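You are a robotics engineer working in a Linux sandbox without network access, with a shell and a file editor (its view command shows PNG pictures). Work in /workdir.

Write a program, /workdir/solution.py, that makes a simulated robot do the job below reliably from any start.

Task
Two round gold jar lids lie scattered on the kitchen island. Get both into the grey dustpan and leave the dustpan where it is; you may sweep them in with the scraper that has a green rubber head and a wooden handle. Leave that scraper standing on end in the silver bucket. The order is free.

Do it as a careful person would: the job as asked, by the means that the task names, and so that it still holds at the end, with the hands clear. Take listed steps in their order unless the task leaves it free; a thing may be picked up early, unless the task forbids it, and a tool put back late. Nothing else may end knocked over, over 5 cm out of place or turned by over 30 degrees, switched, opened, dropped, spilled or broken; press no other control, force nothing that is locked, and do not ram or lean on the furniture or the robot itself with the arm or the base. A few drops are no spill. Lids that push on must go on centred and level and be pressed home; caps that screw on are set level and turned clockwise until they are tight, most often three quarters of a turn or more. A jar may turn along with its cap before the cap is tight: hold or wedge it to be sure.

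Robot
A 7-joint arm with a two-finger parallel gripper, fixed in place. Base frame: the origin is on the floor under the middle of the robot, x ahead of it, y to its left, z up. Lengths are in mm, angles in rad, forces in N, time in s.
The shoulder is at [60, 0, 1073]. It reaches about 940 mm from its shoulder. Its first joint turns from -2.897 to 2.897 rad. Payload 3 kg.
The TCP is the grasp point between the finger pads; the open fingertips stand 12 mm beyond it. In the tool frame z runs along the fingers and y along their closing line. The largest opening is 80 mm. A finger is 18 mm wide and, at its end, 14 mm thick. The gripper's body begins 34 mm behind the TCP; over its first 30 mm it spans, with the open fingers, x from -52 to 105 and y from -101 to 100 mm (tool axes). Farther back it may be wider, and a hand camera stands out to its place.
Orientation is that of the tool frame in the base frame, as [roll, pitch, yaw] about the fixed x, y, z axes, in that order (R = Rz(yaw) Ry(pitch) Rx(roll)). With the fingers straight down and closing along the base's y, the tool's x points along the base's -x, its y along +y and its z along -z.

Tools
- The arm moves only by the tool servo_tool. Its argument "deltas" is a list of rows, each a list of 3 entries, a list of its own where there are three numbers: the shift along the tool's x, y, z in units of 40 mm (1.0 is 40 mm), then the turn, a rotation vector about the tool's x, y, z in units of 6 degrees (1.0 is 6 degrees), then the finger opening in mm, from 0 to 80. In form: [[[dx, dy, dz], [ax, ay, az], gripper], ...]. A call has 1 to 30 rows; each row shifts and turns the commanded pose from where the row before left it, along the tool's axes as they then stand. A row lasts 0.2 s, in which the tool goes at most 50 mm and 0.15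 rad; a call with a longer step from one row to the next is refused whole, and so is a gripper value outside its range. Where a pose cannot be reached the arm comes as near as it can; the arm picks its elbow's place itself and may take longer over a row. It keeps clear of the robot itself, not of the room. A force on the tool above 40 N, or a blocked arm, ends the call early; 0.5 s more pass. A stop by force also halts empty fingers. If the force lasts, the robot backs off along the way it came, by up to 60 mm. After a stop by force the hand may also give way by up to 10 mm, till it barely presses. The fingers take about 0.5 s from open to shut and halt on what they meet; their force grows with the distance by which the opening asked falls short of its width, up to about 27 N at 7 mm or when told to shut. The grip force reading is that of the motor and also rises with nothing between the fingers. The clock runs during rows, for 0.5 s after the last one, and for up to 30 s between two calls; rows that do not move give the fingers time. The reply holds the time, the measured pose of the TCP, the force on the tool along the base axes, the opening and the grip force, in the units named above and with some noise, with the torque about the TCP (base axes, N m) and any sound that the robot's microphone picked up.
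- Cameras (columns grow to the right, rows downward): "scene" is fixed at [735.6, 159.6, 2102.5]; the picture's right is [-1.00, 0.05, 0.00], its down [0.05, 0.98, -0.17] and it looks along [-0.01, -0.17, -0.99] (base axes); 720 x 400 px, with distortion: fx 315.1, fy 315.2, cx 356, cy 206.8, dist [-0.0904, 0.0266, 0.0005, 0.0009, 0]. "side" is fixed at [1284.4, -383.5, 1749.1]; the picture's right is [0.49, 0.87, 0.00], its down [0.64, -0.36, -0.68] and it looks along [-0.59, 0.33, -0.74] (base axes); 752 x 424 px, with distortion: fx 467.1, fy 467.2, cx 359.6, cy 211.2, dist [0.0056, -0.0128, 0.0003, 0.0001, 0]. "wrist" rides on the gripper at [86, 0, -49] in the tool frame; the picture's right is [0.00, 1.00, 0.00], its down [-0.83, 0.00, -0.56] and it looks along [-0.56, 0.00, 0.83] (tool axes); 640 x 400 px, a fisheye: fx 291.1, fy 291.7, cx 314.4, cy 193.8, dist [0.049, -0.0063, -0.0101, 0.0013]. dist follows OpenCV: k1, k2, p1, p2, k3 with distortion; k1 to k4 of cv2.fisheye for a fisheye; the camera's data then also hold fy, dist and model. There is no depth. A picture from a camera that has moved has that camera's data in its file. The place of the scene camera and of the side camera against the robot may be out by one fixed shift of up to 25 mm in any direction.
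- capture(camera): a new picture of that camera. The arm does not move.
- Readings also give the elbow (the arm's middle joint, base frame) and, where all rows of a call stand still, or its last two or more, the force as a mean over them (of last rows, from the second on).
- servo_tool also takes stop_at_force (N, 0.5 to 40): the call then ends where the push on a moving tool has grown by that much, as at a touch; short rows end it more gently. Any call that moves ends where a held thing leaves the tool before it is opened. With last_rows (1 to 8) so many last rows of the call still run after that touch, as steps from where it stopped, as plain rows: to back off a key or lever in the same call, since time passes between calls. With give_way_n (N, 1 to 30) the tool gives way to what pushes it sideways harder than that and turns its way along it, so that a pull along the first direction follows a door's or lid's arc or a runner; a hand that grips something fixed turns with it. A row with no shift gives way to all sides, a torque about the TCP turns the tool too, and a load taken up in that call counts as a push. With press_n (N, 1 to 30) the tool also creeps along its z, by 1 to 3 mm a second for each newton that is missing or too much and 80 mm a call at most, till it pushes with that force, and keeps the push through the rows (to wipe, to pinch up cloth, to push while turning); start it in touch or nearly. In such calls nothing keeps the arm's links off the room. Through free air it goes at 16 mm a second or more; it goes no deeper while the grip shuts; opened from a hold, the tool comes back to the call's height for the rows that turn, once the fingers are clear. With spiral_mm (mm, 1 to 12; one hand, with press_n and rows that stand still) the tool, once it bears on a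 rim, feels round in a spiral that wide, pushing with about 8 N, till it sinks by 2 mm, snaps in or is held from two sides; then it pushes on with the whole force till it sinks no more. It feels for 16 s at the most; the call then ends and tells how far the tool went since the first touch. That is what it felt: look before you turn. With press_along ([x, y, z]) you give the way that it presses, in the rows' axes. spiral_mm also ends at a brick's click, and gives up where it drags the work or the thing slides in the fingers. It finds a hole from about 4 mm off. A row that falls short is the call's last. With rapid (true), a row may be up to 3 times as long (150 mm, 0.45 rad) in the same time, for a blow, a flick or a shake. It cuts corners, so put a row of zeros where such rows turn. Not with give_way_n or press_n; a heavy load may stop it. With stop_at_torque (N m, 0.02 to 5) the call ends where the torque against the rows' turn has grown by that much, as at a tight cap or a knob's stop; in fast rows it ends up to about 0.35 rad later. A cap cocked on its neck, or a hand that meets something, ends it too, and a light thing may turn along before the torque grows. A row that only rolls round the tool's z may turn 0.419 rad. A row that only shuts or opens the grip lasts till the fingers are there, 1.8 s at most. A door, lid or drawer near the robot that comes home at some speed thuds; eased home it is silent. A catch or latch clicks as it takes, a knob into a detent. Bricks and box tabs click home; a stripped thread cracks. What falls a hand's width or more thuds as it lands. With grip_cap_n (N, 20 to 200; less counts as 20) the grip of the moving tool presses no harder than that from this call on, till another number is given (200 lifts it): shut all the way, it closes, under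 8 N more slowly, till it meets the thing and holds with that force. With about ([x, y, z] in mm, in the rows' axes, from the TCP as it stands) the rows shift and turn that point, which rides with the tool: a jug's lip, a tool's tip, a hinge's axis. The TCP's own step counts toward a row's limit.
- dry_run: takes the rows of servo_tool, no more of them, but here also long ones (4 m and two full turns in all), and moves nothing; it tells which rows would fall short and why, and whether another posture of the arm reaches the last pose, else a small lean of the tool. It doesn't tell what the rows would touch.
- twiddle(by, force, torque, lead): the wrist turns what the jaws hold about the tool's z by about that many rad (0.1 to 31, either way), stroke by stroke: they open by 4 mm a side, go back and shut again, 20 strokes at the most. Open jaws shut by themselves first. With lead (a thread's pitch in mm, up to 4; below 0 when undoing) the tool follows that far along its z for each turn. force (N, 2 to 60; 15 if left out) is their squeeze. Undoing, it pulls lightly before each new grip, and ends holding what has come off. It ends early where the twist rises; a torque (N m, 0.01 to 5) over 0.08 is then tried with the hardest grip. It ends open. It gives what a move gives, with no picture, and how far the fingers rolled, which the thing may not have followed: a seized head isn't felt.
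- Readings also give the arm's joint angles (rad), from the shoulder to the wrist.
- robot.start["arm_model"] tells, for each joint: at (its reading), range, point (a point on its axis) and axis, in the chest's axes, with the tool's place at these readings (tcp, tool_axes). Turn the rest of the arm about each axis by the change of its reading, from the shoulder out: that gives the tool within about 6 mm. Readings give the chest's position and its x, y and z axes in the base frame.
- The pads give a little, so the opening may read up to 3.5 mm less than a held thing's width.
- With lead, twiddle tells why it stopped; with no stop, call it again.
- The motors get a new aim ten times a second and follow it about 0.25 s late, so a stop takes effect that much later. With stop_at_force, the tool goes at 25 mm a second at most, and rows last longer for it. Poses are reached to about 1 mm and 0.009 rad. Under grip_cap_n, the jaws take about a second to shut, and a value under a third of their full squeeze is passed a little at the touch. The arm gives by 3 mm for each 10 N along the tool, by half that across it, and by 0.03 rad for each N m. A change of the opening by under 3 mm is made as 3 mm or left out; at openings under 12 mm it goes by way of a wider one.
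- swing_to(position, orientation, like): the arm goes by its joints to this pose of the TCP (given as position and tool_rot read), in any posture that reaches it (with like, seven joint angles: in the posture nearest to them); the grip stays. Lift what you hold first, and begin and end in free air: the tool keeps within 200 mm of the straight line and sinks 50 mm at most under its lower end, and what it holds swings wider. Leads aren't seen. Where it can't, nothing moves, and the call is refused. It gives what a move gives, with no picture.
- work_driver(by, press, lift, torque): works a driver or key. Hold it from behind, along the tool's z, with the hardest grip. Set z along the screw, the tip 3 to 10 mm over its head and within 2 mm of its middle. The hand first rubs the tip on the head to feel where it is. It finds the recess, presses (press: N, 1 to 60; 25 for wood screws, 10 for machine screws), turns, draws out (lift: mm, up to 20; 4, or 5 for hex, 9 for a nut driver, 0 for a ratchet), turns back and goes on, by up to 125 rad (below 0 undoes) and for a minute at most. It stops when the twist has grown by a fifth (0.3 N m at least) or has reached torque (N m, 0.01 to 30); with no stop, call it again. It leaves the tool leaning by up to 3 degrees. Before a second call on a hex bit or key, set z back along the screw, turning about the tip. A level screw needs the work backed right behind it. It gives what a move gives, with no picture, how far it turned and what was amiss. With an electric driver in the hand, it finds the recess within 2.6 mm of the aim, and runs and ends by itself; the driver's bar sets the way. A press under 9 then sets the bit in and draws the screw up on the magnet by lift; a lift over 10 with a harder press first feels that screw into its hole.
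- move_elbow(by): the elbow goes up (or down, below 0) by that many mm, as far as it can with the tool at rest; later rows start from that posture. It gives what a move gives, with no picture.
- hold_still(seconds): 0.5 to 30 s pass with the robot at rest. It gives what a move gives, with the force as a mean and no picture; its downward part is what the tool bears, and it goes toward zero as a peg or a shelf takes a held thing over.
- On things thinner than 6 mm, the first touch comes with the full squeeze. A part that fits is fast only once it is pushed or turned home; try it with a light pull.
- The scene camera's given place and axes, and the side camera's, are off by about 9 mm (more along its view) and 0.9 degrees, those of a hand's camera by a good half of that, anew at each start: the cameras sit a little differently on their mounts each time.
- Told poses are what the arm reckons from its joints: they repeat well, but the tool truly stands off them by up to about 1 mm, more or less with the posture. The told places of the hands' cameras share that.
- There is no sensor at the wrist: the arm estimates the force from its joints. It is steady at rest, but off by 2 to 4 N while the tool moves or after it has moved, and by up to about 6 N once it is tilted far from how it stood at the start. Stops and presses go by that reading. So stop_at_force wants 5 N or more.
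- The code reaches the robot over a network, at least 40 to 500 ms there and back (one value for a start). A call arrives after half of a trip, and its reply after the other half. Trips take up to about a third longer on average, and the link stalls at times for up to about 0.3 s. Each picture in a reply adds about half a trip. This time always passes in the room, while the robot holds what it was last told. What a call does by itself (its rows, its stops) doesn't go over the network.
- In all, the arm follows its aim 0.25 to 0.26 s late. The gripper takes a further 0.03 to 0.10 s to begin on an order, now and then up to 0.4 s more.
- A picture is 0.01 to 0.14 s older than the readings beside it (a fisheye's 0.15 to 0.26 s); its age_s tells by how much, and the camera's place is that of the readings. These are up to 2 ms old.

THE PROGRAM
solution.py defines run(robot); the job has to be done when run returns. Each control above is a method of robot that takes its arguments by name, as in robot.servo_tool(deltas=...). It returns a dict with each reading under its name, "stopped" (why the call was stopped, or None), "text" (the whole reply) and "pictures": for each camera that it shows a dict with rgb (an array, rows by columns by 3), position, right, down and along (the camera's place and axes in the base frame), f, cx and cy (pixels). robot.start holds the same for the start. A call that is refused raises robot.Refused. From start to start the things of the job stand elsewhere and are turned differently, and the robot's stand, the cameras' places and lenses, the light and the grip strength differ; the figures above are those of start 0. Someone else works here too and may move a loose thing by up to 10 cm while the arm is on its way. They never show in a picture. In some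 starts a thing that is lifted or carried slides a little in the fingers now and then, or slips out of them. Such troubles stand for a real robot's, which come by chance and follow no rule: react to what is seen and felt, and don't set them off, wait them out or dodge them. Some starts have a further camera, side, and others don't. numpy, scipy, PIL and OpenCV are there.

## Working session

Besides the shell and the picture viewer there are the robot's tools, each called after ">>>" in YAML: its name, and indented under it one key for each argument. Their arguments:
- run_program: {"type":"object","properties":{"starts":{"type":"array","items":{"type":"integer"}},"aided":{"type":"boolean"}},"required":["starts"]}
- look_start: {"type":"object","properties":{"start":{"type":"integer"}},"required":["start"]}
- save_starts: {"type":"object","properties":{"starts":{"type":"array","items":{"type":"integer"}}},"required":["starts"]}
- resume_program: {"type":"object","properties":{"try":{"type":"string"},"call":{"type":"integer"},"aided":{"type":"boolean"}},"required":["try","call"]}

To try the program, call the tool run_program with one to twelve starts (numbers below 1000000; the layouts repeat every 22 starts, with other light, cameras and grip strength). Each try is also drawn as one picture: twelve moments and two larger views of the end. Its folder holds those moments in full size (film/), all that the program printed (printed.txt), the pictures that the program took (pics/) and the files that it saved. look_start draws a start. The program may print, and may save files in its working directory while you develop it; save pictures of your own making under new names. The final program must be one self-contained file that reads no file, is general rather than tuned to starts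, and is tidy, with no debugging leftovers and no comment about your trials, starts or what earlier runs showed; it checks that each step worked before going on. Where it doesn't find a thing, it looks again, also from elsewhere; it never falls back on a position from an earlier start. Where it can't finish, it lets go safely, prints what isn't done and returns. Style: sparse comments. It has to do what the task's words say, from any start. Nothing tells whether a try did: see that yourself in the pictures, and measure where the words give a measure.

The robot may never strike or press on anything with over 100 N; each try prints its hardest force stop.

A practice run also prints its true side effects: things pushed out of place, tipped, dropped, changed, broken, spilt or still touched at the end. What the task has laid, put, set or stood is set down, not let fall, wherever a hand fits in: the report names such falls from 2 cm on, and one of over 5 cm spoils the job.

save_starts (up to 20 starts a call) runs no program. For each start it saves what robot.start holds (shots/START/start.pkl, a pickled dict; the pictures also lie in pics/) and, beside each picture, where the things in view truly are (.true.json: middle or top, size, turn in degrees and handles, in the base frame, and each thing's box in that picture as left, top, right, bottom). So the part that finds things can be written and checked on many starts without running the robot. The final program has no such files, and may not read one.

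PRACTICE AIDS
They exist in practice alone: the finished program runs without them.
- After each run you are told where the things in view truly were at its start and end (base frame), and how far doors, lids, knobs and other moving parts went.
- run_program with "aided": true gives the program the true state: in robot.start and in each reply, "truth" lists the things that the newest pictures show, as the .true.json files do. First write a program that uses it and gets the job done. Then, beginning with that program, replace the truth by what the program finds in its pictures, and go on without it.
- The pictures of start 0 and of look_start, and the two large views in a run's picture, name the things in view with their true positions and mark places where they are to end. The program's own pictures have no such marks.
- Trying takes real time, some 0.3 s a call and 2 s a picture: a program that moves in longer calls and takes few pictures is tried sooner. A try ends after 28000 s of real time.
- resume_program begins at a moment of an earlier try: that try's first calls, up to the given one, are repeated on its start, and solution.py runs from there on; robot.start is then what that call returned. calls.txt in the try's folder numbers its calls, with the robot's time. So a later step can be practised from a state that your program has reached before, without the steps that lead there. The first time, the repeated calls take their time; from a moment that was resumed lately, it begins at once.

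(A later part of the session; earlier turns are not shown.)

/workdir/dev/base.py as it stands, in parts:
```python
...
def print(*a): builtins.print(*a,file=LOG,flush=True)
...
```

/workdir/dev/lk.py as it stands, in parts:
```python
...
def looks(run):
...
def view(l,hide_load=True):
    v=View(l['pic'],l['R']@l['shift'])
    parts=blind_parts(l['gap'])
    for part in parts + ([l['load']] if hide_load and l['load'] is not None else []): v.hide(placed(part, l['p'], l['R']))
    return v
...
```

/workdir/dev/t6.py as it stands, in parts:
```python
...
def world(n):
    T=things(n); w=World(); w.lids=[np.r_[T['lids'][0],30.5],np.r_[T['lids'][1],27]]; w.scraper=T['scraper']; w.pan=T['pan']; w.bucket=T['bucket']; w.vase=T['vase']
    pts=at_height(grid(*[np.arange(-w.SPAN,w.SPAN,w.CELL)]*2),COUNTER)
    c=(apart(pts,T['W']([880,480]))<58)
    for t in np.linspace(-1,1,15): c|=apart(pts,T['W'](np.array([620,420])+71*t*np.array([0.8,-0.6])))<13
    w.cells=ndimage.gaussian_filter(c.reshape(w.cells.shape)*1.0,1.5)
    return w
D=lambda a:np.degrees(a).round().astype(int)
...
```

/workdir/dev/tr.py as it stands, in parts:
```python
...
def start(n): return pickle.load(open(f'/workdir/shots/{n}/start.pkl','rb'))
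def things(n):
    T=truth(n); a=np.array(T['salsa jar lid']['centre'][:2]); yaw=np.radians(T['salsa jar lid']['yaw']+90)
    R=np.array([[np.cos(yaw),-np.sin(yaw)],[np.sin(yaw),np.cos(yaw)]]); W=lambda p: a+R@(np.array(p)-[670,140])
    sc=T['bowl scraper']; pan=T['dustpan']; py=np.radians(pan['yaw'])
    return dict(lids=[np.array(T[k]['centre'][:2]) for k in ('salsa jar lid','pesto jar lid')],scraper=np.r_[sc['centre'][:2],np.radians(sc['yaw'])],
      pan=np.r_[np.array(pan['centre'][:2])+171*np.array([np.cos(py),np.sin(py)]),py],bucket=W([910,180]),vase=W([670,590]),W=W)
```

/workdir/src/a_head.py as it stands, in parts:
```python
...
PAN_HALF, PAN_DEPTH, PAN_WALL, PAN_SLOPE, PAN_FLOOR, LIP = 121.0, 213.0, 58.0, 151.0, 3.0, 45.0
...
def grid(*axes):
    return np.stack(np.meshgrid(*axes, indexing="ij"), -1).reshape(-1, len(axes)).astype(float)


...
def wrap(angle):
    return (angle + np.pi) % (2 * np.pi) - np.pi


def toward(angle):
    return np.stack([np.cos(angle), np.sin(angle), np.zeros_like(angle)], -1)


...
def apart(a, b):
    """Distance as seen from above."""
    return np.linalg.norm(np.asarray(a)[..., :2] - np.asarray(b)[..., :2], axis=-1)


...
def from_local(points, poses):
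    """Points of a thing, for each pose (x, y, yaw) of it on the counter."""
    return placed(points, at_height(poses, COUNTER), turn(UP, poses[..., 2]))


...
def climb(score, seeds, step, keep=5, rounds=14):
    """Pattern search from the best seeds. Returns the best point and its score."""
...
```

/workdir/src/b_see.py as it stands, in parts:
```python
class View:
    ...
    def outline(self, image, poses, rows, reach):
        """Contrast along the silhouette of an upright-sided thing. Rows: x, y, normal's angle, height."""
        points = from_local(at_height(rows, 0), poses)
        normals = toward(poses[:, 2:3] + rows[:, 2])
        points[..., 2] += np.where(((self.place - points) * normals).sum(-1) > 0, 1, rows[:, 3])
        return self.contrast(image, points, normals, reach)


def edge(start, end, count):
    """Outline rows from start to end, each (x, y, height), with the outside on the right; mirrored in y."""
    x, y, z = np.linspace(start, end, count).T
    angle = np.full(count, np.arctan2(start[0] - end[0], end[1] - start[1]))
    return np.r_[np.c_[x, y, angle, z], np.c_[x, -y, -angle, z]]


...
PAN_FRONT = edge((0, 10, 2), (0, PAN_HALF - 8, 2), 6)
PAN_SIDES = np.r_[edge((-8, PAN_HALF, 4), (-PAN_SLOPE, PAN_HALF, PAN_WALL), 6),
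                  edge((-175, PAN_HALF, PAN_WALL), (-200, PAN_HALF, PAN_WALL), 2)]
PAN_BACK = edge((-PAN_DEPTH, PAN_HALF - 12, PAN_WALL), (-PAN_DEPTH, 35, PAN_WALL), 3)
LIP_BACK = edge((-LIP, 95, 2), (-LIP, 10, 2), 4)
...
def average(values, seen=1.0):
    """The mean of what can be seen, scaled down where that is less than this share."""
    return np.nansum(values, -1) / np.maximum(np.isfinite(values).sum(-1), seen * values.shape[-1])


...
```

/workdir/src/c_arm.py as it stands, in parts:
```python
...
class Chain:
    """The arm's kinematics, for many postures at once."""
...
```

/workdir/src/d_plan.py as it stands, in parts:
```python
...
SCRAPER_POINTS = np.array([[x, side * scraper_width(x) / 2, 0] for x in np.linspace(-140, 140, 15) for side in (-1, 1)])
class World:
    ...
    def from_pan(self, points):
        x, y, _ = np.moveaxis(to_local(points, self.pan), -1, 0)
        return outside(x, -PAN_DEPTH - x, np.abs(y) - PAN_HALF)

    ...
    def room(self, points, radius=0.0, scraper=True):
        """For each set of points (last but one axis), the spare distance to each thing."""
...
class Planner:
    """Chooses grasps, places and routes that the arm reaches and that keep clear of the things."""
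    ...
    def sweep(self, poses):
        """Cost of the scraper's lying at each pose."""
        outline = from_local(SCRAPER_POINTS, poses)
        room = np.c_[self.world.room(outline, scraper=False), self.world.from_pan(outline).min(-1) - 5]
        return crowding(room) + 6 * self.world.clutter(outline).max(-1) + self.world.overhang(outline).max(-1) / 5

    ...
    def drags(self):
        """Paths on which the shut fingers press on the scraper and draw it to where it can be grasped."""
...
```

```bash
cd /workdir && for f in shim sm lk t6 ld tr mp; do echo "#### $f"; cat dev/$f.py; done
```

```text
#### shim
# ---- development logging
import pickle as _pk
np.set_printoptions(suppress=True, precision=2, linewidth=220)
_LOG = open("log.txt", "w")
_DUMP = []
def _log(*a): print(*a, file=_LOG, flush=True)
class _Spy:
    def __init__(s, r): s.r = r; s.start = r.start; s.Refused = r.Refused; s.n = 0
    def __getattr__(s, name):
        def call(**kw):
            try: rep = getattr(s.r, name)(**kw)
            except s.r.Refused as e:
                _log("  REFUSED", name, e); raise
            s.n += 1
            if name == "capture":
                _log("  #%d capture" % s.n, [(t["name"][:5], t.get("centre", t.get("top")), t.get("yaw"), t.get("tilt")) for t in rep.get("truth", {}).get("things", [])] if isinstance(rep.get("truth"), dict) else
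                     [(t["name"][:5], t.get("centre", t.get("top")), t.get("yaw"), t.get("tilt")) for t in rep.get("truth", [])])
            else:
                extra = {k: v for k, v in kw.items() if k not in ("deltas", "orientation", "like")}
                _log("  #%d %s" % (s.n, name[:5]), len(kw.get("deltas", [])), extra if name != "swing_to" else "", "t", rep["time_s"], "p", rep["position"], "F", rep["force"], "gap", rep["finger_gap"], "q", np.array(rep["joint angles"]),
                     ("STOP " + str(rep["stopped"])) if rep["stopped"] else "", [l for l in rep["text"].split("\n") if "sound" in l or "short" in l] or "")
                s.last = rep
            return rep
        return call
def _short(x):
    if isinstance(x, View): return "view"
    if isinstance(x, SimpleNamespace): return {k: round(float(v), 2) for k, v in vars(x).items() if np.ndim(v) == 0}
    if isinstance(x, (list, tuple)): return [_short(y) for y in x]
    if isinstance(x, (float, np.floating)): return round(float(x), 2)
    return x
def _trace(name):
    f = globals()[name]
    def g(*a, **k):
        r = f(*a, **k); _log("   ", name, _short(r)); return r
    g.__name__ = name; globals()[name] = g
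for _n in ("find_lids", "find_scraper", "find_pan", "find_bucket", "find_vase", "find_held", "find_standing", "held_as", "camera_shift"): _trace(_n)
def _method(cls, name, after=None):
    f = getattr(cls, name)
    def g(self, *a, **k):
        if not after: _log("==", name, _short(a))
        try: r = f(self, *a, **k)
        except Failed as e:
            _log("!! Failed in", name, e); raise
        if after: after(self, r)
        return r
    setattr(cls, name, g)
for _n in ("survey", "move_lid", "drag", "lay_elsewhere", "stand_in_bucket", "let_go"): _method(Job, _n)
_method(Job, "survey", lambda s, r: _log("   world", {k: v for k, v in vars(s.world).items() if k != "cells"}))
Job.FINDERS = tuple((n, globals()[f.__name__], e) for n, f, e in Job.FINDERS)
Job.ROUNDS = 10
_method(Choices, "best", lambda s, r: _log("    best", _short(r), r.path[-1]))
_look = Arm.look
def _look2(self, *a, **k):
    real = self.robot.r.capture
    class R:
        Refused = self.robot.Refused
    spy = self.robot; got = {}
    orig = _Spy.__getattr__(spy, "capture")
    def cap(**kw):
        got["rep"] = orig(**kw); return got["rep"]
    spy.capture = cap
    v = _look(self, *a, **k)
    del spy.capture
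    pic = {k: v_ for k, v_ in got["rep"]["pictures"]["wrist"].items() if k != "rgb"}
    _DUMP.append(dict(n=spy.n, pic=pic, p=self.p, R=self.R, gap=self.gap, load=self.load, shift=np.median(self.shifts, 0), truth=got["rep"].get("truth")))
    _pk.dump(_DUMP, open("looks.pkl", "wb"))
    return v
Arm.look = _look2
_grip = Arm.grip
def _grip2(self, opening):
    watch = self.load is not None and self.p[2] > 1100 and "truth" in self.robot.start
    if watch: self.look()
    _grip(self, opening)
    if watch: self.look()
Arm.grip = _grip2
_run = run
def run(robot):
    _run(_Spy(robot))
#### sm
import sys,re
def show(run,pat=None,ctx=0,w=190):
    L=open(f'/workdir/runs/{run}/log.txt').read().split('\n'); out=[]; sec=''
    for l in L:
        if l.startswith('=='): sec=l.split()[1]
        l=re.sub(r'array\(|\)|np\.float64\(','',l); l=re.sub(r' +',' ',l)
        if 'capture' in l:
            m=re.search(r"\('bowl ', (.*?\], [-\d.]+, [-\d.]+)",l); l=l.split('capture')[0]+'cap '+(m[1] if m else '')
        l=l.replace("{'stop_at_force': ","F").replace("STOP stopped in ","STOP ").replace('the force on the tool changed by','dF')
        out.append((sec,l))
    return out
if __name__=='__main__':
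    run=sys.argv[1]; mode=sys.argv[2] if len(sys.argv)>2 else 'short'
    for sec,l in show(run):
        if mode=='short':
            if sec=='survey' and not re.search('!!|STOP|REFUS',l): continue
            if re.search('^==|!!|REFUS|find_|held_as|blocked|short|sound',l) or ('STOP' in l and 'F5' not in l): print(l[:210])
        elif mode=='survey':
            if sec=='survey' and re.search('find_|==',l): print(l[:150])
        elif re.search(mode,sec) and 'camera_shift' not in l: print(l[:200])
#### lk
from ld import *
import os
def looks(run):
    d=f'/workdir/runs/{run}'; L=pickle.load(open(d+'/looks.pkl','rb')); fs=sorted(glob.glob(d+'/pics/*_wrist.png'))[1:]
    for l,f in zip(L,fs):
        l['pic']['rgb']=cv2.imread(f)[...,::-1]; l['id']=os.path.basename(f)[:3]
        t=l['truth']; t=t.get('things') if isinstance(t,dict) else t
        l['T']={}
        for x in t or []:
            if 'centre' in x: l['T'][x['name']]=x
    return L
def view(l,hide_load=True):
    v=View(l['pic'],l['R']@l['shift'])
    parts=blind_parts(l['gap'])
    for part in parts + ([l['load']] if hide_load and l['load'] is not None else []): v.hide(placed(part, l['p'], l['R']))
    return v
def true_hold(l):
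    t=l['T']['bowl scraper']; x,y,z=(np.array(t['centre'])-l['p'])@l['R']
    return np.array([x,z,np.arctan2(z-8,-x)]),y,t['tilt']
#### t6
from ld import *
def world(n):
    T=things(n); w=World(); w.lids=[np.r_[T['lids'][0],30.5],np.r_[T['lids'][1],27]]; w.scraper=T['scraper']; w.pan=T['pan']; w.bucket=T['bucket']; w.vase=T['vase']
    pts=at_height(grid(*[np.arange(-w.SPAN,w.SPAN,w.CELL)]*2),COUNTER)
    c=(apart(pts,T['W']([880,480]))<58)
    for t in np.linspace(-1,1,15): c|=apart(pts,T['W'](np.array([620,420])+71*t*np.array([0.8,-0.6])))<13
    w.cells=ndimage.gaussian_filter(c.reshape(w.cells.shape)*1.0,1.5)
    return w
D=lambda a:np.degrees(a).round().astype(int)
def simulate(w,P,lids=True):
    out=''; ok=False
    try:
        for k in range(2):
            if not lids: w.lids=[]; break
            g=P.lid_moves(w.lids[0]).best(); lid=w.lids.pop(0); pl=P.lid_places(lid[2],g.tilt,g.path[-1,2]-COUNTER).best()
            c=pl.path[-1]+pl.R[0]@PINCH; w.lids.append(np.r_[c[:2],lid[2]]); out+='L c%.1f t%d %s| '%(g.cost,D(g.tilt),to_local(c,w.pan)[:2].round())
        for it in range(4):
            G=P.head_grasps(w.scraper[None]); A=P.any_grasps(w.scraper[None]); N=P.drags() if min(G.cost.min(),A.cost.min())>8 else None
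            c=[G.cost.min(),A.cost.min(),N.cost.min() if N else np.inf]; out+=' %s '%np.round(c,1)
            if np.argmin(c)==0: break
            if np.argmin(c)==1:
                r=A.best(); pose=w.scraper; w.scraper=None; pl=P.rests(pose,r).best(); R=pl.R[0]; c_=pl.path[-1]+R@PINCH; yaw=np.arctan2(-R[0,1],R[1,1])-r.flip
                w.scraper=np.r_[(c_-r.along*toward(yaw))[:2],yaw]; out+='RELAY s%d flip%d t%d to c%.1f d%d turn%d |'%(r.along,D(r.flip),D(r.tilt),pl.cost,apart(w.scraper,pose),D(wrap(yaw-pose[2])))
            else:
                N=N.best(); sh=N.path[3]-N.path[1]; hand=placed(np.r_[PALM,finger_points(0)],N.path,N.R).reshape(-1,3)
                out+='DRAG s%d %s hand%s arm%s '%(N.along,(sh@turn(UP,w.scraper[2])).round()[:2],w.room(hand,scraper=False)[-3:-1].round(),P.arm_room(N.q).min(0)[[-5,-4,-2,-1]].round()); w.scraper=w.scraper+sh
        g=G.best(); out+='H s%d t%d '%(g.along,D(g.tilt))
        hold=held_as(w.scraper,g.path[-1],g.R[0]); I=P.insertions(hold).best(); out+='I c%.1f'%I.cost; ok=True
    except Failed as e: out+=' FAILED '+str(e)
    return ok,out
if __name__=='__main__':
  for n in map(int,sys.argv[1:]):
    w=world(n); P=Planner(Chain(start(n)),w); t0=time.time()
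    print(n,simulate(w,P)[1],'%.0fs'%(time.time()-t0),flush=True)
#### ld
import glob,pickle,sys,json
sys.path.insert(0,'/workdir/dev')
for f in sorted(glob.glob('/workdir/src/*.py')): exec(compile(open(f).read(),f,'exec'))
np.set_printoptions(suppress=True,precision=2,linewidth=200)
from tr import things,start,truth
A0=np.array([[0,1,0],[-0.8274,0,-0.5616],[-0.5616,0,0.8274]]); C0=np.array([85.8,0,-48.6])
def toolof(pic):
    A=View(pic).axes; R=A.T@A0; u,_,vt=np.linalg.svd(R); R=u@vt
    return np.array(pic['position'])-R@C0,R
def wrists(n):
    return [r['pictures']['wrist'] for t,c,r in pickle.load(open(f'/workdir/runs/005_start{n}/log.pkl','rb')) if c=='wrist']
def wview(p,shift,gap=80):
    tcp,R=toolof(p); v=View(p,R@shift)
    for side in (1,-1):
        c=np.r_[grid((-13,12),(gap/2-2,gap/2+17),(13,)),grid((-15,15),(gap/2+2,gap/2+32),(-20,)),grid((-15,15),(gap/2+2,gap/2+32),(-36,))]*[1,side,1]
        v.hide(tcp+c@R.T)
    v.hide(tcp+grid((-40,36),np.linspace(-100,100,9),(-32,))@R.T)
    return v
def calib(n):
    return np.median([camera_shift(p,*toolof(p))[0] for p in wrists(n)[:3]],0)
wrap=lambda a:(a+np.pi)%(2*np.pi)-np.pi
#### tr
import pickle,json,glob,numpy as np
np.set_printoptions(suppress=True,precision=1,linewidth=200)
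def truth(n):
    T={}
    for f in glob.glob(f'/workdir/shots/{n}/pics/*.true.json'):
        d=json.load(open(f))
        for t in d['things']:
            if 'centre' in t or t['name'] not in T: T[t['name']]=t
    return T
def start(n): return pickle.load(open(f'/workdir/shots/{n}/start.pkl','rb'))
def things(n):
    T=truth(n); a=np.array(T['salsa jar lid']['centre'][:2]); yaw=np.radians(T['salsa jar lid']['yaw']+90)
    R=np.array([[np.cos(yaw),-np.sin(yaw)],[np.sin(yaw),np.cos(yaw)]]); W=lambda p: a+R@(np.array(p)-[670,140])
    sc=T['bowl scraper']; pan=T['dustpan']; py=np.radians(pan['yaw'])
    return dict(lids=[np.array(T[k]['centre'][:2]) for k in ('salsa jar lid','pesto jar lid')],scraper=np.r_[sc['centre'][:2],np.radians(sc['yaw'])],
      pan=np.r_[np.array(pan['centre'][:2])+171*np.array([np.cos(py),np.sin(py)]),py],bucket=W([910,180]),vase=W([670,590]),W=W)
#### mp
import sys,glob,cv2,numpy as np
d=sys.argv[1]; out=sys.argv[2]; cols=int(sys.argv[3]); sc=float(sys.argv[4]); ids=sys.argv[5:]
fs=sorted(glob.glob(d+'/pics/*.png')) if not ids else [f for i in ids for f in sorted(glob.glob(f'{d}/pics/{int(i):03d}_*.png'))]
ims=[]
for f in fs:
    im=cv2.resize(cv2.imread(f),(int(640*sc),int(400*sc)),interpolation=cv2.INTER_AREA if sc<1 else cv2.INTER_CUBIC); cv2.putText(im,f.split('/')[-1][:3],(5,22),0,0.7,(0,255,255),2); ims.append(im)
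while len(ims)%cols: ims.append(ims[0]*0)
cv2.imwrite(out,np.vstack([np.hstack(ims[k:k+cols]) for k in range(0,len(ims),cols)]))
```

View /workdir/start0/pics/000_scene.png

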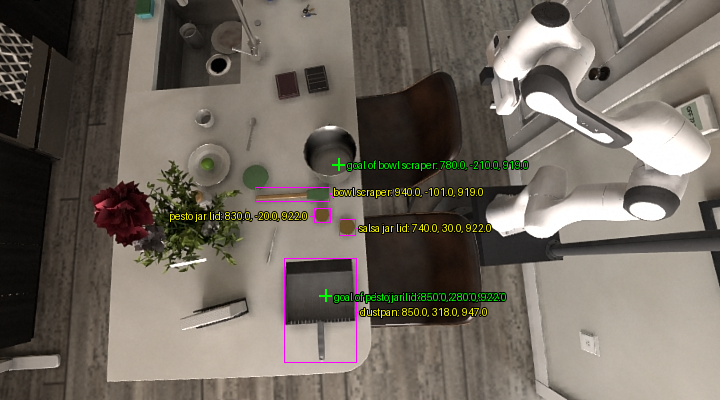

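```bash
cd /workdir && ls runs/010_start20 runs/010_start20/film | head -50; cat runs/010_start20/printed.txt; ls start0 start0/pics
```

```text
runs/010_start20:
calls.txt
film
film.png
log.txt
looks.pkl
pics
printed.txt
solution.py

runs/010_start20/film:
00_0s.png
01_17s.png
02_44s.png
03_63s.png
04_90s.png
05_111s.png
06_141s.png
07_171s.png
08_215s.png
09_255s.png
10_319s.png
11_371s.png
Trying again: the things keep changing their places.
Trying again: the bucket is not seen where it stood.
Both lids lie in the dustpan and the scraper stands in the bucket.
start0:
pics

start0/pics:
000_scene.json
000_scene.png
000_side.json
000_side.png
000_wrist.json
000_wrist.png
```

```bash
cd /workdir && cat > dev/t9.py <<'EOF'
from t6 import *
for n in map(int,sys.argv[1:]):
    w=world(n); P=Planner(Chain(start(n)),w)
    o=from_local(SCRAPER_POINTS,w.scraper)
    print(n,'scraper',w.scraper,'pan',w.pan,'bucket',w.bucket,'vase',w.vase,'sh',P.chain.shoulder,'reach head/mid/tail',[apart(w.scraper+a*toward(w.scraper[2]),P.chain.shoulder).round() for a in (110,0,-130)])
    w.lids=[]
    print('  room',w.room(o,scraper=False),w.from_pan(o).min(),'sweep',P.sweep(w.scraper[None]))
    pose=w.scraper
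    way, length = grid(np.arange(24) * np.pi / 12, (40, 65, 90, 120, 150)).T
    shifts = length[:, None] * toward(way)
    s=sum(P.sweep(pose + part * shifts) for part in (0.4, 0.7, 1, 1)) / 3
    g=np.min([grasps(pose + shifts).cost.reshape(len(shifts), -1).min(1) for grasps in (P.head_grasps, P.any_grasps)], 0)
    for k in np.argsort(g)[:12]: print('   ',D(way[k]),length[k],s[k].round(1),g[k].round(1))
    print('  ---')
    for k in np.argsort(s+g)[:8]: print('   ',D(way[k]),length[k],s[k].round(1),g[k].round(1))
    N=P.drags(); print(np.sort(N.cost)[:5])
EOF
cd dev && python t9.py 8 0; cd ..; python dev/mp.py shots/8 dev/m1.png 1 1.5 0
```

```text
8 scraper [920.  -10.   -1.6] pan [850.  147.   -1.6] bucket [ 780. -210.] vase [1190.   30.] sh [  59.9   -0.  1073. ] reach head/mid/tail [np.float64(867.0), np.float64(860.0), np.float64(871.0)]
  room [500.   42.5 190.8  34.3] 16.872977223388325 sweep [1.]
    120 150.0 inf 1.0
    135 150.0 inf 4.4
    150 150.0 inf 4.4
    150 120.0 inf 4.4
    165 150.0 inf 4.4
    165 120.0 inf 4.4
    135 120.0 inf 4.5
    165 90.0 inf 4.5
    150 90.0 inf 4.6
    180 120.0 inf 4.9
    180 150.0 inf 4.9
    180 90.0 inf 4.9
  ---
    0 40.0 4.3 inf
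    0 65.0 7.0 inf
    0 90.0 7.4 inf
    0 120.0 10.6 inf
    0 150.0 13.4 inf
    15 40.0 6.7 inf
    15 65.0 15.7 inf
    15 90.0 12.5 inf
[inf inf inf inf inf]
0 scraper [ 940.  -101.     3.1] pan [850.  147.   -1.6] bucket [ 780. -210.] vase [1190.   30.] sh [  59.9   -0.  1072.9] reach head/mid/tail [np.float64(777.0), np.float64(886.0), np.float64(1015.0)]
  room [500.    0.9  94.6 227.6] 221.5 sweep [3.6]
    90 150.0 4.6 0.4
    75 150.0 6.3 0.4
    105 150.0 4.2 0.4
    120 150.0 3.7 0.5
    90 120.0 3.6 0.5
    75 120.0 3.4 0.6
    105 120.0 2.7 0.6
    135 150.0 5.0 0.7
    60 120.0 inf 0.8
    120 120.0 1.2 1.0
    60 150.0 inf 1.1
    150 150.0 6.0 1.8
  ---
    120 120.0 1.2 1.0
    105 120.0 2.7 0.6
    75 120.0 3.4 0.6
    90 120.0 3.6 0.5
    120 150.0 3.7 0.5
    90 90.0 0.2 4.2
    105 150.0 4.2 0.4
    75 90.0 0.3 4.5
[14.5 15.6 16.7 17.2 17.7]
```

View /workdir/shots/8/pics/000_scene.png

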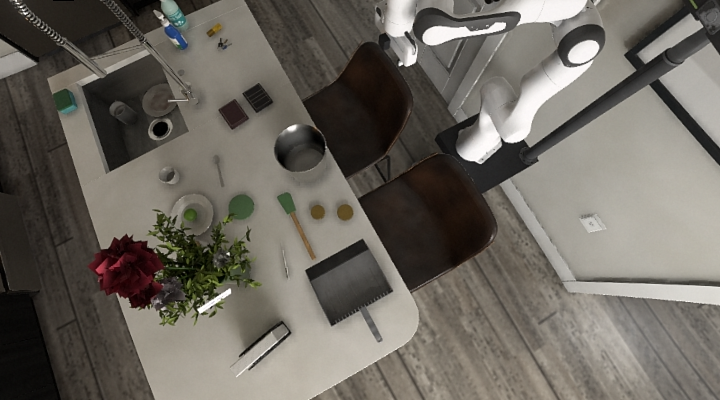

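```bash
cd /workdir && grep -l "no longer\|slipped" runs/*/printed.txt; for r in runs/0{07,08,10}*; do echo $r $(cat $r/printed.txt | tr '\n' '|' | cut -c1-250); done; python - <<'EOF'
import sys; sys.path.insert(0,'dev')
from lk import *
for run in ('008_start1','008_start7','008_start4','008_start8','010_start2','010_start3','010_start5','010_start6','010_start20'):
    L=pickle.load(open(f'/workdir/runs/{run}/looks.pkl','rb')); last={}
    out=[]
    for l in L:
        t=l['truth']; t=t.get('things') if isinstance(t,dict) else t
        for x in t or []:
            if 'centre' in x:
                c=np.r_[x['centre'],x['yaw']]
                if x['name'] in last and c[2]<925 and last[x['name']][2]<925 and np.linalg.norm(c[:2]-last[x['name']][:2])>6: out.append(f"#{l['n']} {x['name'][:5]} {(c-last[x['name']]).round()[[0,1,3]]}")
                last[x['name']]=c
    print(run,out)
EOF
```

```text
runs/010_start2/printed.txt
runs/007_start0 Trying again: the hand was held up on its way.|Trying again: no way to get at the scraper.|Trying again: no way to get at the scraper.|Trying again: no way to get at the scraper.|Trying again: no way to get at the scraper.|Trying again: no way to get
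runs/008_start1 Both lids lie in the dustpan and the scraper stands in the bucket.|
runs/008_start4 Both lids lie in the dustpan and the scraper stands in the bucket.|
runs/008_start7 Both lids lie in the dustpan and the scraper stands in the bucket.|
runs/008_start8 Trying again: the arm was stopped on its way.|Both lids lie in the dustpan and the scraper stands in the bucket.|
runs/010_start2 Trying again: it slipped out of the fingers.|Trying again: it slipped out of the fingers.|Trying again: it slipped out of the fingers.|Both lids lie in the dustpan and the scraper stands in the bucket.|
runs/010_start20 Trying again: the things keep changing their places.|Trying again: the bucket is not seen where it stood.|Both lids lie in the dustpan and the scraper stands in the bucket.|
runs/010_start3 Trying again: the bucket is not seen where it stood.|Both lids lie in the dustpan and the scraper stands in the bucket.|
runs/010_start5 Trying again: the fingers did not get hold of it.|Trying again: the fingers did not get hold of it.|Trying again: the fingers did not get hold of it.|Trying again: the fingers did not get hold of it.|Trying again: the fingers did not get hold of it.|
runs/010_start6 Trying again: there is no clear way for the arm.|Trying again: the fingers did not get hold of it.|Both lids lie in the dustpan and the scraper stands in the bucket.|
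runs/010_start8 Trying again: the arm has no room for its next move.|Trying again: the arm has no room for its next move.|Trying again: the arm has no room for its next move.|Trying again: the arm has no room for its next move.|Trying again: the arm has no room forTraceback (most recent call last):
  File "<stdin>", line 10, in <module>
KeyError: 'yaw'
```

```bash
cd /workdir/dev && (python t6.py 0 1 2 3 4 5 6 7 8 9 10 > o1.txt & python t6.py 11 12 13 14 15 16 17 18 19 20 21 > o2.txt; wait); cat o1.txt o2.txt; python - <<'EOF'
from t6 import *
for n in range(22):
    T=things(n); sh=Chain(start(n)).shoulder; Wi=lambda p: p
    s=T['scraper']; b=np.arctan2(*(s[:2]-sh[:2])[::-1])
    print(n,'scr',s[:2].round(),D(s[2]),'rel',D(wrap(s[2]-b)),'reach',[int(apart(s+a*toward(s[2]),sh)) for a in (110,0,-130)],'bucket',T['bucket'].round(),'pan',T['pan'][:2].round(),D(T['pan'][2]),'lids',[int(apart(l,sh)) for l in T['lids']],'sh',sh.round())
EOF
```

```text
0 L c4.1 t0 [-95. -44.]| L c8.5 t-23 [-95.  22.]|  [ inf  inf 14.5] DRAG s75 [  60. -104.] hand[  2. 104.] arm[69. 99.  4. 37.]  [1.  5.1 inf] H s100 t11 I c0.3 5s
1 L c3.4 t14 [-115.   22.]| L c6.3 t14 [-155.  -44.]|  [1.1 5.8 inf] H s100 t20 I c0.9 2s
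2 L c3.4 t14 [-115.   22.]| L c5.8 t14 [-155.  -44.]|  [ inf 12.4 10.1] DRAG s115 [124.  84.] hand[52. 40.] arm[126.  40. 154.  57.]  [0.5 4.4 inf] H s100 t11 I c0.9 6s
3 L c3.4 t14 [-115.   22.]| L c5.9 t14 [-155.  -44.]|  [inf 8.9 8.9] RELAY s-25 flip0 t-23 to c2.1 d81 turn-60 | [0.4 4.8 inf] H s100 t11 I c0.9 6s
4 L c3.4 t14 [-115.   22.]| L c5.8 t14 [-155.  -44.]|  [ inf  9.  13.9] RELAY s5 flip180 t-23 to c5.4 d161 turn140 | [1.1 4.4 inf] H s100 t11 I c0.9 6s
5 L c3.4 t14 [-115.  -22.]| L c5.7 t14 [-155.   44.]|  [7.6 9.2 inf] H s100 t29 I c1.0 2s
6 L c3.4 t14 [-115.   22.]| L c5.7 t14 [-155.  -44.]|  [ inf  inf 22.6] DRAG s115 [132.  70.] hand[30. 37.] arm[94. 27. 68. 46.]  [8.6 6.8 inf] RELAY s35 flip0 t-11 to c1.2 d26 turn28 | [0.4 4.7 inf] H s100 t20 I c0.9 7s
7 L c3.7 t0 [-115.  -22.]| L c6.8 t14 [-95.  44.]|  [inf inf 19.] DRAG s115 [132.  70.] hand[32. 27.] arm[102.  22. 107.  48.]  [0.5 5.1 inf] H s100 t20 I c0.8 5s
8 L c4.1 t0 [-95. -44.]| L c8.6 t-23 [-95.  22.]|  [inf inf inf]  FAILED the arm has no room for its next move 5s
9 L c3.6 t14 [-115.  -22.]| L c5.9 t14 [-155.   44.]|  [1.8 6.2 inf] H s100 t11 I c1.0 2s
10 L c3.4 t14 [-115.   22.]| L c6.2 t14 [-155.  -44.]|  [1.5 6.  inf] H s100 t20 I c0.9 2s
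11 L c3.4 t14 [-115.   22.]| L c6.4 t-23 [-155.  -44.]|  [0.6 5.6 inf] H s100 t20 I c0.8 2s
12 L c3.6 t14 [-115.  -22.]| L c5.9 t14 [-155.   44.]|  [3.1 6.3 inf] H s112 t11 I c0.9 2s
13 L c3.6 t14 [-115.  -22.]| L c6.2 t14 [-155.   44.]|  [1.  5.1 inf] H s100 t20 I c0.9 2s
14 L c4.1 t0 [-95. -44.]| L c8.5 t-23 [-95.  22.]|  [ inf  inf 14.5] DRAG s75 [  60. -104.] hand[  2. 104.] arm[69. 99.  4. 37.]  [1.  5.2 inf] H s100 t11 I c0.3 5s
15 L c4.0 t0 [-95. -44.]| L c8.5 t-23 [-95.  22.]|  [ inf  inf 14.5] DRAG s75 [  60. -104.] hand[  2. 104.] arm[69. 99.  4. 37.]  [1.  5.1 inf] H s100 t11 I c0.3 5s
16 L c3.4 t14 [-115.   22.]| L c5.8 t14 [-155.  -44.]|  [ inf  inf 14.5] DRAG s75 [132.  70.] hand[36. 29.] arm[101.  21. 128.  57.]  [2.8 6.2 inf] H s100 t11 I c0.9 6s
17 L c4.1 t0 [-95. -44.]| L c8.5 t-23 [-95.  22.]|  [ inf  inf 14.5] DRAG s75 [  60. -104.] hand[  2. 104.] arm[69. 99.  4. 37.]  [1.  5.2 inf] H s100 t11 I c0.3 5s
18 L c3.4 t14 [-115.   22.]| L c5.8 t14 [-155.  -44.]|  [ inf  inf 12.7] DRAG s95 [134.  68.] hand[43. 32.] arm[113.  27. 142.  57.]  [1.3 5.6 inf] H s100 t11 I c0.9 6s
19 L c3.4 t14 [-115.  -22.]| L c5.7 t14 [-155.   44.]|  [3.4 7.6 inf] H s100 t20 I c0.9 2s
20 L c3.6 t14 [-115.  -22.]| L c5.8 t14 [-155.   44.]|  [inf 7.4 inf] RELAY s-25 flip180 t-34 to c26.8 d185 turn130 | [11.3  7.5  inf] RELAY s115 flip0 t-34 to c2.6 d223 turn60 | [0.4 4.8 inf] H s100 t11 I c0.8 4s
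21 L c3.4 t14 [-115.   22.]| L c5.9 t14 [-155.  -44.]|  [inf 8.9 8.9] RELAY s-25 flip0 t-23 to c2.1 d81 turn-60 | [0.4 4.8 inf] H s100 t11 I c0.9 6s
0 scr [ 940. -101.] 180 rel -173 reach [776, 885, 1015] bucket [ 780. -210.] pan [850. 147.] -90 lids [680, 770] sh [  60.   -0. 1073.]
1 scr [815. 333.] -177 rel 159 reach [723, 824, 947] bucket [910. 180.] pan [553. 250.] 0 lids [625, 698] sh [  60.    0. 1073.]
2 scr [851. 348.] 176 rel 152 reach [768, 864, 981] bucket [910. 180.] pan [553. 250.] 0 lids [625, 699] sh [  60.   -0. 1073.]
3 scr [801. 340.] -90 rel -115 reach [775, 815, 877] bucket [910. 180.] pan [553. 250.] 0 lids [625, 698] sh [  60.    0. 1073.]
4 scr [809. 335.] -5 rel -29 reach [918, 820, 709] bucket [910. 180.] pan [553. 250.] 0 lids [625, 698] sh [  60.    0. 1073.]
5 scr [783. 390.] 175 rel 147 reach [732, 821, 932] bucket [910. 230.] pan [553. 300.] 0 lids [638, 716] sh [  60.    0. 1073.]
6 scr [395. 897.] -148 rel 142 reach [872, 957, 1063] bucket [516. 771.] pan [214. 568.] 45 lids [653, 730] sh [  60.    0. 1073.]
7 scr [914. 326.] -178 rel 161 reach [810, 914, 1037] bucket [910. 130.] pan [473. 317.] -1 lids [616, 684] sh [  60.   -0. 1073.]
8 scr [920. -10.] -91 rel -90 reach [866, 860, 870] bucket [ 780. -210.] pan [850. 147.] -90 lids [680, 770] sh [  60.   -0. 1073.]
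9 scr [711. 392.] -180 rel 149 reach [668, 760, 873] bucket [910. 230.] pan [553. 300.] 0 lids [639, 717] sh [  60.   -0. 1073.]
10 scr [819. 327.] 178 rel 155 reach [728, 826, 945] bucket [910. 180.] pan [553. 250.] 0 lids [625, 699] sh [  60.   -0. 1073.]
11 scr [833. 277.] -173 rel 167 reach [714, 821, 948] bucket [910. 130.] pan [553. 200.] 0 lids [616, 684] sh [  60.    0. 1073.]
12 scr [288. 767.] -134 rel 153 reach [704, 799, 917] bucket [516. 771.] pan [214. 568.] 45 lids [653, 730] sh [  60.    0. 1073.]
13 scr [760. 321.] -175 rel 160 reach [667, 770, 893] bucket [910. 180.] pan [553. 250.] 0 lids [625, 699] sh [  60.   -0. 1073.]
14 scr [ 940. -101.] 180 rel -173 reach [776, 885, 1015] bucket [ 780. -210.] pan [850. 147.] -90 lids [680, 770] sh [  60.   -0. 1073.]
15 scr [ 940. -101.] -180 rel -173 reach [776, 885, 1015] bucket [ 780. -210.] pan [850. 147.] -90 lids [680, 770] sh [  60.    0. 1073.]
16 scr [855. 358.] 167 rel 143 reach [787, 871, 978] bucket [910. 180.] pan [553. 250.] 0 lids [625, 698] sh [  60.    0. 1073.]
17 scr [ 940. -101.] -180 rel -173 reach [776, 885, 1015] bucket [ 780. -210.] pan [850. 147.] -90 lids [680, 770] sh [  60.    0. 1073.]
18 scr [853. 348.] 168 rel 144 reach [779, 866, 974] bucket [910. 180.] pan [553. 250.] 0 lids [625, 698] sh [  60.   -0. 1073.]
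19 scr [791. 341.] -180 rel 155 reach [708, 806, 926] bucket [910. 180.] pan [553. 250.] 0 lids [625, 699] sh [  60.   -0. 1073.]
20 scr [745. 296.] 5 rel -18 reach [851, 746, 624] bucket [910. 130.] pan [553. 200.] 0 lids [616, 684] sh [  60.   -0. 1073.]
21 scr [801. 340.] -90 rel -115 reach [775, 815, 877] bucket [910. 180.] pan [553. 250.] 0 lids [625, 698] sh [  60.    0. 1073.]
```

```bash
cd /workdir && python - <<'EOF'
import sys; sys.path.insert(0,'dev')
from lk import *
for run in ('008_start1','008_start7','008_start4','008_start8','010_start2','010_start3','010_start5','010_start6','010_start20'):
    L=pickle.load(open(f'/workdir/runs/{run}/looks.pkl','rb')); last={}
    out=[]
    for l in L:
        t=l['truth']; t=t.get('things') if isinstance(t,dict) else t
        for x in t or []:
            if 'centre' in x:
                c=np.r_[x['centre'],x.get('yaw',0)]
                if x['name'] in last and c[2]<950 and last[x['name']][2]<950 and np.linalg.norm(c[:2]-last[x['name']][:2])>6: out.append(f"#{l['n']} {x['name'][:5]} {(c-last[x['name']]).round()[[0,1,3]]}")
                last[x['name']]=c
    print(run,out)
EOF
cat runs/010_start2/printed.txt; python dev/sm.py 010_start2 | cut -c1-170 | head -60
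```

```text
008_start1 []
008_start7 ['#73 bowl  [-131.  -69.    3.]']
008_start4 ['#81 bowl  [-111. -129.  140.]']
008_start8 ['#70 salsa [-6. 17. -3.]', '#70 dustp [-2. 15. -3.]', '#70 pesto [-6. 13. -4.]', '#70 bowl  [-62.  34.  15.]', '#96 bowl  [-41.  -8. 229.]']
010_start2 ['#92 bowl  [-103.  -59.    1.]']
010_start3 ['#69 bowl  [-113.  -28.    0.]', '#74 pen [-9.  0. -2.]']
010_start5 []
010_start6 ['#76 bowl  [ -33. -109.    3.]', '#117 bowl  [13. 91.  3.]', '#134 bowl  [ -74. -129.   -1.]']
010_start20 ['#102 bowl  [ -60. -134.  129.]']
Trying again: it slipped out of the fingers.
Trying again: it slipped out of the fingers.
Trying again: it slipped out of the fingers.
Both lids lie in the dustpan and the scraper stands in the bucket.
== move_lid [0]
 find_lids [[[670.68, 140.1 , 29.92], 0.99], [[719.37, 229.94, 26.72], 0.72]]
 find_pan [[554.69, 254.22, -0.02], 0.84]
== move_lid [1]
 find_lids [[[716.99, 228.3 , 26.59], 1.0]]
 find_pan [[551.68, 320.58, 0.01], 0.67]
 #39 swing 0 t 82.5 p [573.8, 342.5, 967.9] F [-0.4, 0.3, 0.3] gap 0.0 q [ 0.48 0.4 0.07 1.78 0.19 1.13 -2.31] STOP the held thing left the tool; the commanded pose is no
!! Failed in move_lid it slipped out of the fingers
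== let_go []
== move_lid [1]
 find_lids [[[558.72, 335.48, 28.26], 0.94], [[427.24, 261.55, 30.92], 0.89]]
 find_pan [[550.31, 320.1 , 0.04], 0.68]
 find_pan [[555.23, 214.43, 0.04], 0.59]
 find_pan [[554.69, 242.19, 0.01], 0.88]
 find_pan [[555.15, 245.69, -0. ], 0.88]
== drag []
 find_scraper [[852.39, 349.11, 3.08], 0.94]
== stand_in_bucket []
 find_scraper [[745.35, 289.3 , 3.09], 0.77]
 #103 servo 8 {} t 222.6 p [644.4, 294.8, 962.4] F [-1.0, 2.1, -2.6] gap 0.0 q [ 0.48 0.36 0. 1.93 -0.16 0.68 0.65] STOP row 4: the held thing left the tool; the commande
!! Failed in stand_in_bucket it slipped out of the fingers
== let_go []
== stand_in_bucket []
 find_scraper [[744.16, 289.62, 3.09], 0.78]
 #119 servo 8 {} t 248.6 p [642.5, 294.6, 969.3] F [-1.4, 2.0, -0.8] gap 0.0 q [ 0.49 0.34 -0. 1.93 -0.15 0.7 0.64] STOP row 5: the held thing left the tool; the commande
!! Failed in stand_in_bucket it slipped out of the fingers
== let_go []
== stand_in_bucket []
 find_scraper [[742.3 , 289.17, 3.09], 0.78]
 held_as [-97.05 31.41 0.2 ]
 find_held [[-100.55, 33.85, 0.2 ], 16708.4]
 find_held [[-92.24, 35.4 , 0.25], 18673.08]
 find_bucket [[899.58, 162.54], 0.57]
```

```bash
cd /workdir && cat > dev/t10.py <<'EOF'
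from lk import *
from tr import things
LIP_SIDES = edge((-6, PAN_HALF, 3), (-LIP + 4, PAN_HALF, 12), 4)
def lip_score(view, parts):
    def score(poses):
        P=[np.tanh(view.outline(-view.light, poses, rows, (2, 5, 12)) / level) for rows, level in parts]
        return average(np.hstack(P), 0.5)
    return score
V={'A':((PAN_FRONT, 0.8), (PAN_SIDES, 0.5), (PAN_BACK, 0.5), (LIP_BACK, 0.4)),
   'B':((PAN_FRONT,0.8),(LIP_SIDES,0.8),(LIP_BACK,0.4)),
   'C':((PAN_FRONT,0.8),(LIP_SIDES,0.8))}
ims=[]
rng=np.random.default_rng(0)
for run in ('007_start0','008_start1','008_start7','008_start4','010_start2','010_start3','010_start5','010_start6','010_start8','010_start20'):
    n=int(run.split('start')[1]); T=things(n)
    for l in looks(run):
        if l['load'] is None or len(l['load'])!=24 or l['p'][2]>1000: continue
        v=view(l); out=''
        for name,parts in V.items():
            s=lip_score(v,parts)
            loc=lambda k: climb(s,k+grid(*[np.arange(-12,13,4)]*2,(-0.03,0,0.03)),(2,2,0.01),keep=2,rounds=6)
            p,sc=loc(T['pan'])
            wide=climb(s,T['pan']+grid(*[np.arange(-108, 109, 9)] * 2, np.arange(-4, 5) * 0.06), (4, 4, 0.025))
            off=[loc(T['pan']+np.r_[50*toward(np.array(a))[:2],0])[1] for a in T['pan'][2]+np.arange(8)*np.pi/4]
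            out+=f" {name} {sc:.2f} e{apart(p,T['pan']):3.0f} w{wide[1]:.2f} e{apart(wide[0],T['pan']):3.0f} off {max(off):.2f} {np.median(off):.2f}|"
        print(run,l['id'],out,flush=True)
EOF
cd dev && python t10.py
```

```text
007_start0 016  A 0.69 e  1 w0.69 e  1 off 0.56 0.14| B 0.92 e  1 w0.92 e  1 off 0.86 0.16| C 0.93 e  1 w0.93 e  1 off 0.77 0.22|
007_start0 049  A 0.55 e  8 w0.55 e  7 off 0.46 0.10| B 0.92 e  7 w0.93 e  6 off 0.69 0.08| C 0.76 e  0 w0.76 e  1 off 0.39 0.11|
008_start1 020  A 0.56 e  5 w0.56 e  5 off 0.39 0.15| B 0.86 e  6 w0.87 e  5 off 0.58 0.14| C 0.92 e  4 w0.92 e  4 off 0.56 0.22|
008_start1 050  A 0.60 e 14 w0.71 e 57 off 0.71 0.18| B 0.87 e  4 w0.87 e 10 off 0.86 0.07| C 0.95 e  6 w0.95 e  6 off 0.88 0.11|
008_start1 053  A 0.70 e 18 w0.70 e 18 off 0.59 0.15| B 0.84 e  2 w0.84 e 39 off 0.84 0.06| C 0.86 e 12 w0.89 e  6 off 0.76 0.04|
008_start1 055  A 0.76 e  7 w0.76 e  6 off 0.53 0.11| B 0.89 e  5 w0.89 e  5 off 0.54 0.16| C 0.91 e  5 w0.91 e  5 off 0.52 0.22|
008_start7 022  A 0.56 e 13 w0.59 e 18 off 0.56 0.08| B 0.77 e 13 w0.84 e 61 off 0.78 0.11| C 0.77 e  3 w0.77 e 18 off 0.77 0.01|
008_start7 054  A 0.65 e 12 w0.65 e  9 off 0.54 0.30| B 0.77 e 15 w0.78 e  8 off 0.77 0.10| C 0.67 e  8 w0.68 e 36 off 0.67 0.07|
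008_start4 020  A 0.55 e  9 w0.55 e 10 off 0.38 0.18| B 0.78 e  7 w0.78 e  9 off 0.57 0.14| C 0.90 e  6 w0.90 e  6 off 0.57 0.18|
008_start4 051  A 0.59 e  7 w0.66 e 38 off 0.64 0.21| B 0.87 e  4 w0.87 e  4 off 0.85 0.12| C 0.96 e  5 w0.96 e  5 off 0.82 0.08|
008_start4 054  A 0.70 e 12 w0.70 e 12 off 0.60 0.16| B 0.85 e 10 w0.85 e 10 off 0.84 0.09| C 0.84 e  5 w0.85 e  5 off 0.80 0.08|
008_start4 057  A 0.69 e  7 w0.70 e  6 off 0.44 0.17| B 0.91 e  5 w0.91 e  4 off 0.55 0.20| C 0.93 e  5 w0.93 e  5 off 0.52 0.30|
010_start2 019  A 0.61 e  4 w0.61 e  4 off 0.38 0.17| B 0.86 e  4 w0.87 e  4 off 0.57 0.13| C 0.91 e  2 w0.91 e  2 off 0.57 0.19|
010_start2 050  A 0.62 e  8 w0.67 e 41 off 0.67 0.15| B 0.89 e  6 w0.89 e  6 off 0.89 0.10| C 0.95 e  4 w0.95 e  4 off 0.83 0.06|
010_start2 075  A 0.63 e 11 w0.62 e 48 off 0.63 0.16| B 0.89 e  4 w0.89 e 53 off 0.89 0.08| C 0.94 e  8 w0.94 e  8 off 0.77 0.07|
010_start2 077  A 0.70 e 11 w0.70 e 12 off 0.58 0.14| B 0.85 e  9 w0.85 e  9 off 0.81 0.05| C 0.76 e 12 w0.79 e 30 off 0.70 0.04|
010_start2 080  A 0.58 e  5 w0.58 e  5 off 0.43 0.10| B 0.90 e  3 w0.90 e  3 off 0.57 0.25| C 0.91 e  3 w0.91 e  4 off 0.52 0.29|
010_start2 082  A 0.65 e  4 w0.65 e  3 off 0.38 0.08| B 0.88 e  3 w0.88 e  4 off 0.46 0.19| C 0.89 e  3 w0.89 e  3 off 0.48 0.26|
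010_start3 017  A 0.58 e  7 w0.60 e  5 off 0.40 0.17| B 0.88 e  4 w0.88 e  4 off 0.54 0.15| C 0.91 e  4 w0.91 e  4 off 0.64 0.19|
010_start3 048  A 0.56 e 15 w0.71 e 40 off 0.71 0.13| B 0.88 e  8 w0.89 e 52 off 0.89 0.08| C 0.94 e  9 w0.94 e  9 off 0.85 0.07|
010_start3 051  A 0.75 e 10 w0.76 e 11 off 0.56 0.19| B 0.83 e  3 w0.84 e  1 off 0.76 0.13| C 0.85 e  3 w0.85 e  3 off 0.75 0.06|
010_start3 054  A 0.75 e  5 w0.75 e  5 off 0.52 0.17| B 0.87 e  5 w0.88 e  4 off 0.50 0.17| C 0.88 e  5 w0.88 e  5 off 0.54 0.24|
010_start5 019  A 0.54 e  7 w0.67 e 79 off 0.53 0.21| B 0.90 e  3 w0.90 e  3 off 0.75 0.18| C 0.95 e  4 w0.95 e  4 off 0.67 0.17|
010_start5 022  A 0.60 e  5 w0.60 e  5 off 0.32 0.10| B 0.90 e  2 w0.91 e  2 off 0.40 0.11| C 0.90 e  2 w0.91 e  2 off 0.41 0.14|
010_start5 024  A 0.61 e  7 w0.61 e 81 off 0.45 0.22| B 0.89 e  3 w0.90 e  3 off 0.71 0.12| C 0.95 e  3 w0.95 e  3 off 0.75 0.14|
010_start5 055  A 0.61 e 14 w0.64 e 23 off 0.59 0.17| B 0.81 e  8 w0.82 e 17 off 0.81 0.17| C 0.67 e 15 w0.67 e  3 off 0.67 0.03|
010_start6 025  A 0.71 e  5 w0.72 e  4 off 0.57 0.27| B 0.86 e  4 w0.86 e  2 off 0.72 0.24| C 0.91 e  3 w0.92 e  3 off 0.66 0.25|
010_start6 055  A 0.70 e 12 w0.74 e 27 off 0.74 0.23| B 0.89 e  3 w0.89 e  3 off 0.88 0.26| C 0.94 e  5 w0.94 e  5 off 0.77 0.14|
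010_start8 018  A 0.64 e  7 w0.64 e 12 off 0.57 0.09| B 0.92 e  3 w0.92 e  3 off 0.87 0.11| C 0.94 e  4 w0.94 e  4 off 0.77 0.13|
010_start8 050  A 0.56 e  3 w0.56 e  4 off 0.47 0.09| B 0.97 e  3 w0.97 e  3 off 0.70 0.11| C 0.77 e  2 w0.77 e  2 off 0.40 0.12|
010_start20 019  A 0.59 e  2 w0.65 e  7 off 0.49 0.20| B 0.91 e  5 w0.91 e  5 off 0.73 0.18| C 0.94 e  1 w0.94 e  2 off 0.68 0.21|
010_start20 051  A 0.56 e 19 w0.66 e 87 off 0.66 0.18| B 0.87 e  5 w0.87 e  5 off 0.80 0.11| C 0.95 e  5 w0.95 e  5 off 0.87 0.15|
010_start20 054  A 0.67 e  6 w0.67 e  6 off 0.60 0.20| B 0.88 e  3 w0.88 e  3 off 0.63 0.27| C 0.91 e  6 w0.91 e  6 off 0.58 0.32|
010_start20 056  A 0.60 e 15 w0.66 e 76 off 0.62 0.19| B 0.87 e  4 w0.87 e  4 off 0.80 0.12| C 0.95 e  5 w0.95 e  5 off 0.86 0.14|
010_start20 059  A 0.68 e  7 w0.69 e  5 off 0.63 0.17| B 0.88 e  3 w0.88 e  4 off 0.64 0.26| C 0.91 e  6 w0.91 e  6 off 0.59 0.31|
010_start20 089  A 0.60 e 12 w0.60 e  1 off 0.59 0.18| B 0.74 e  4 w0.74 e 47 off 0.76 0.13| C 0.67 e  6 w0.71 e 35 off 0.71 0.04|
```

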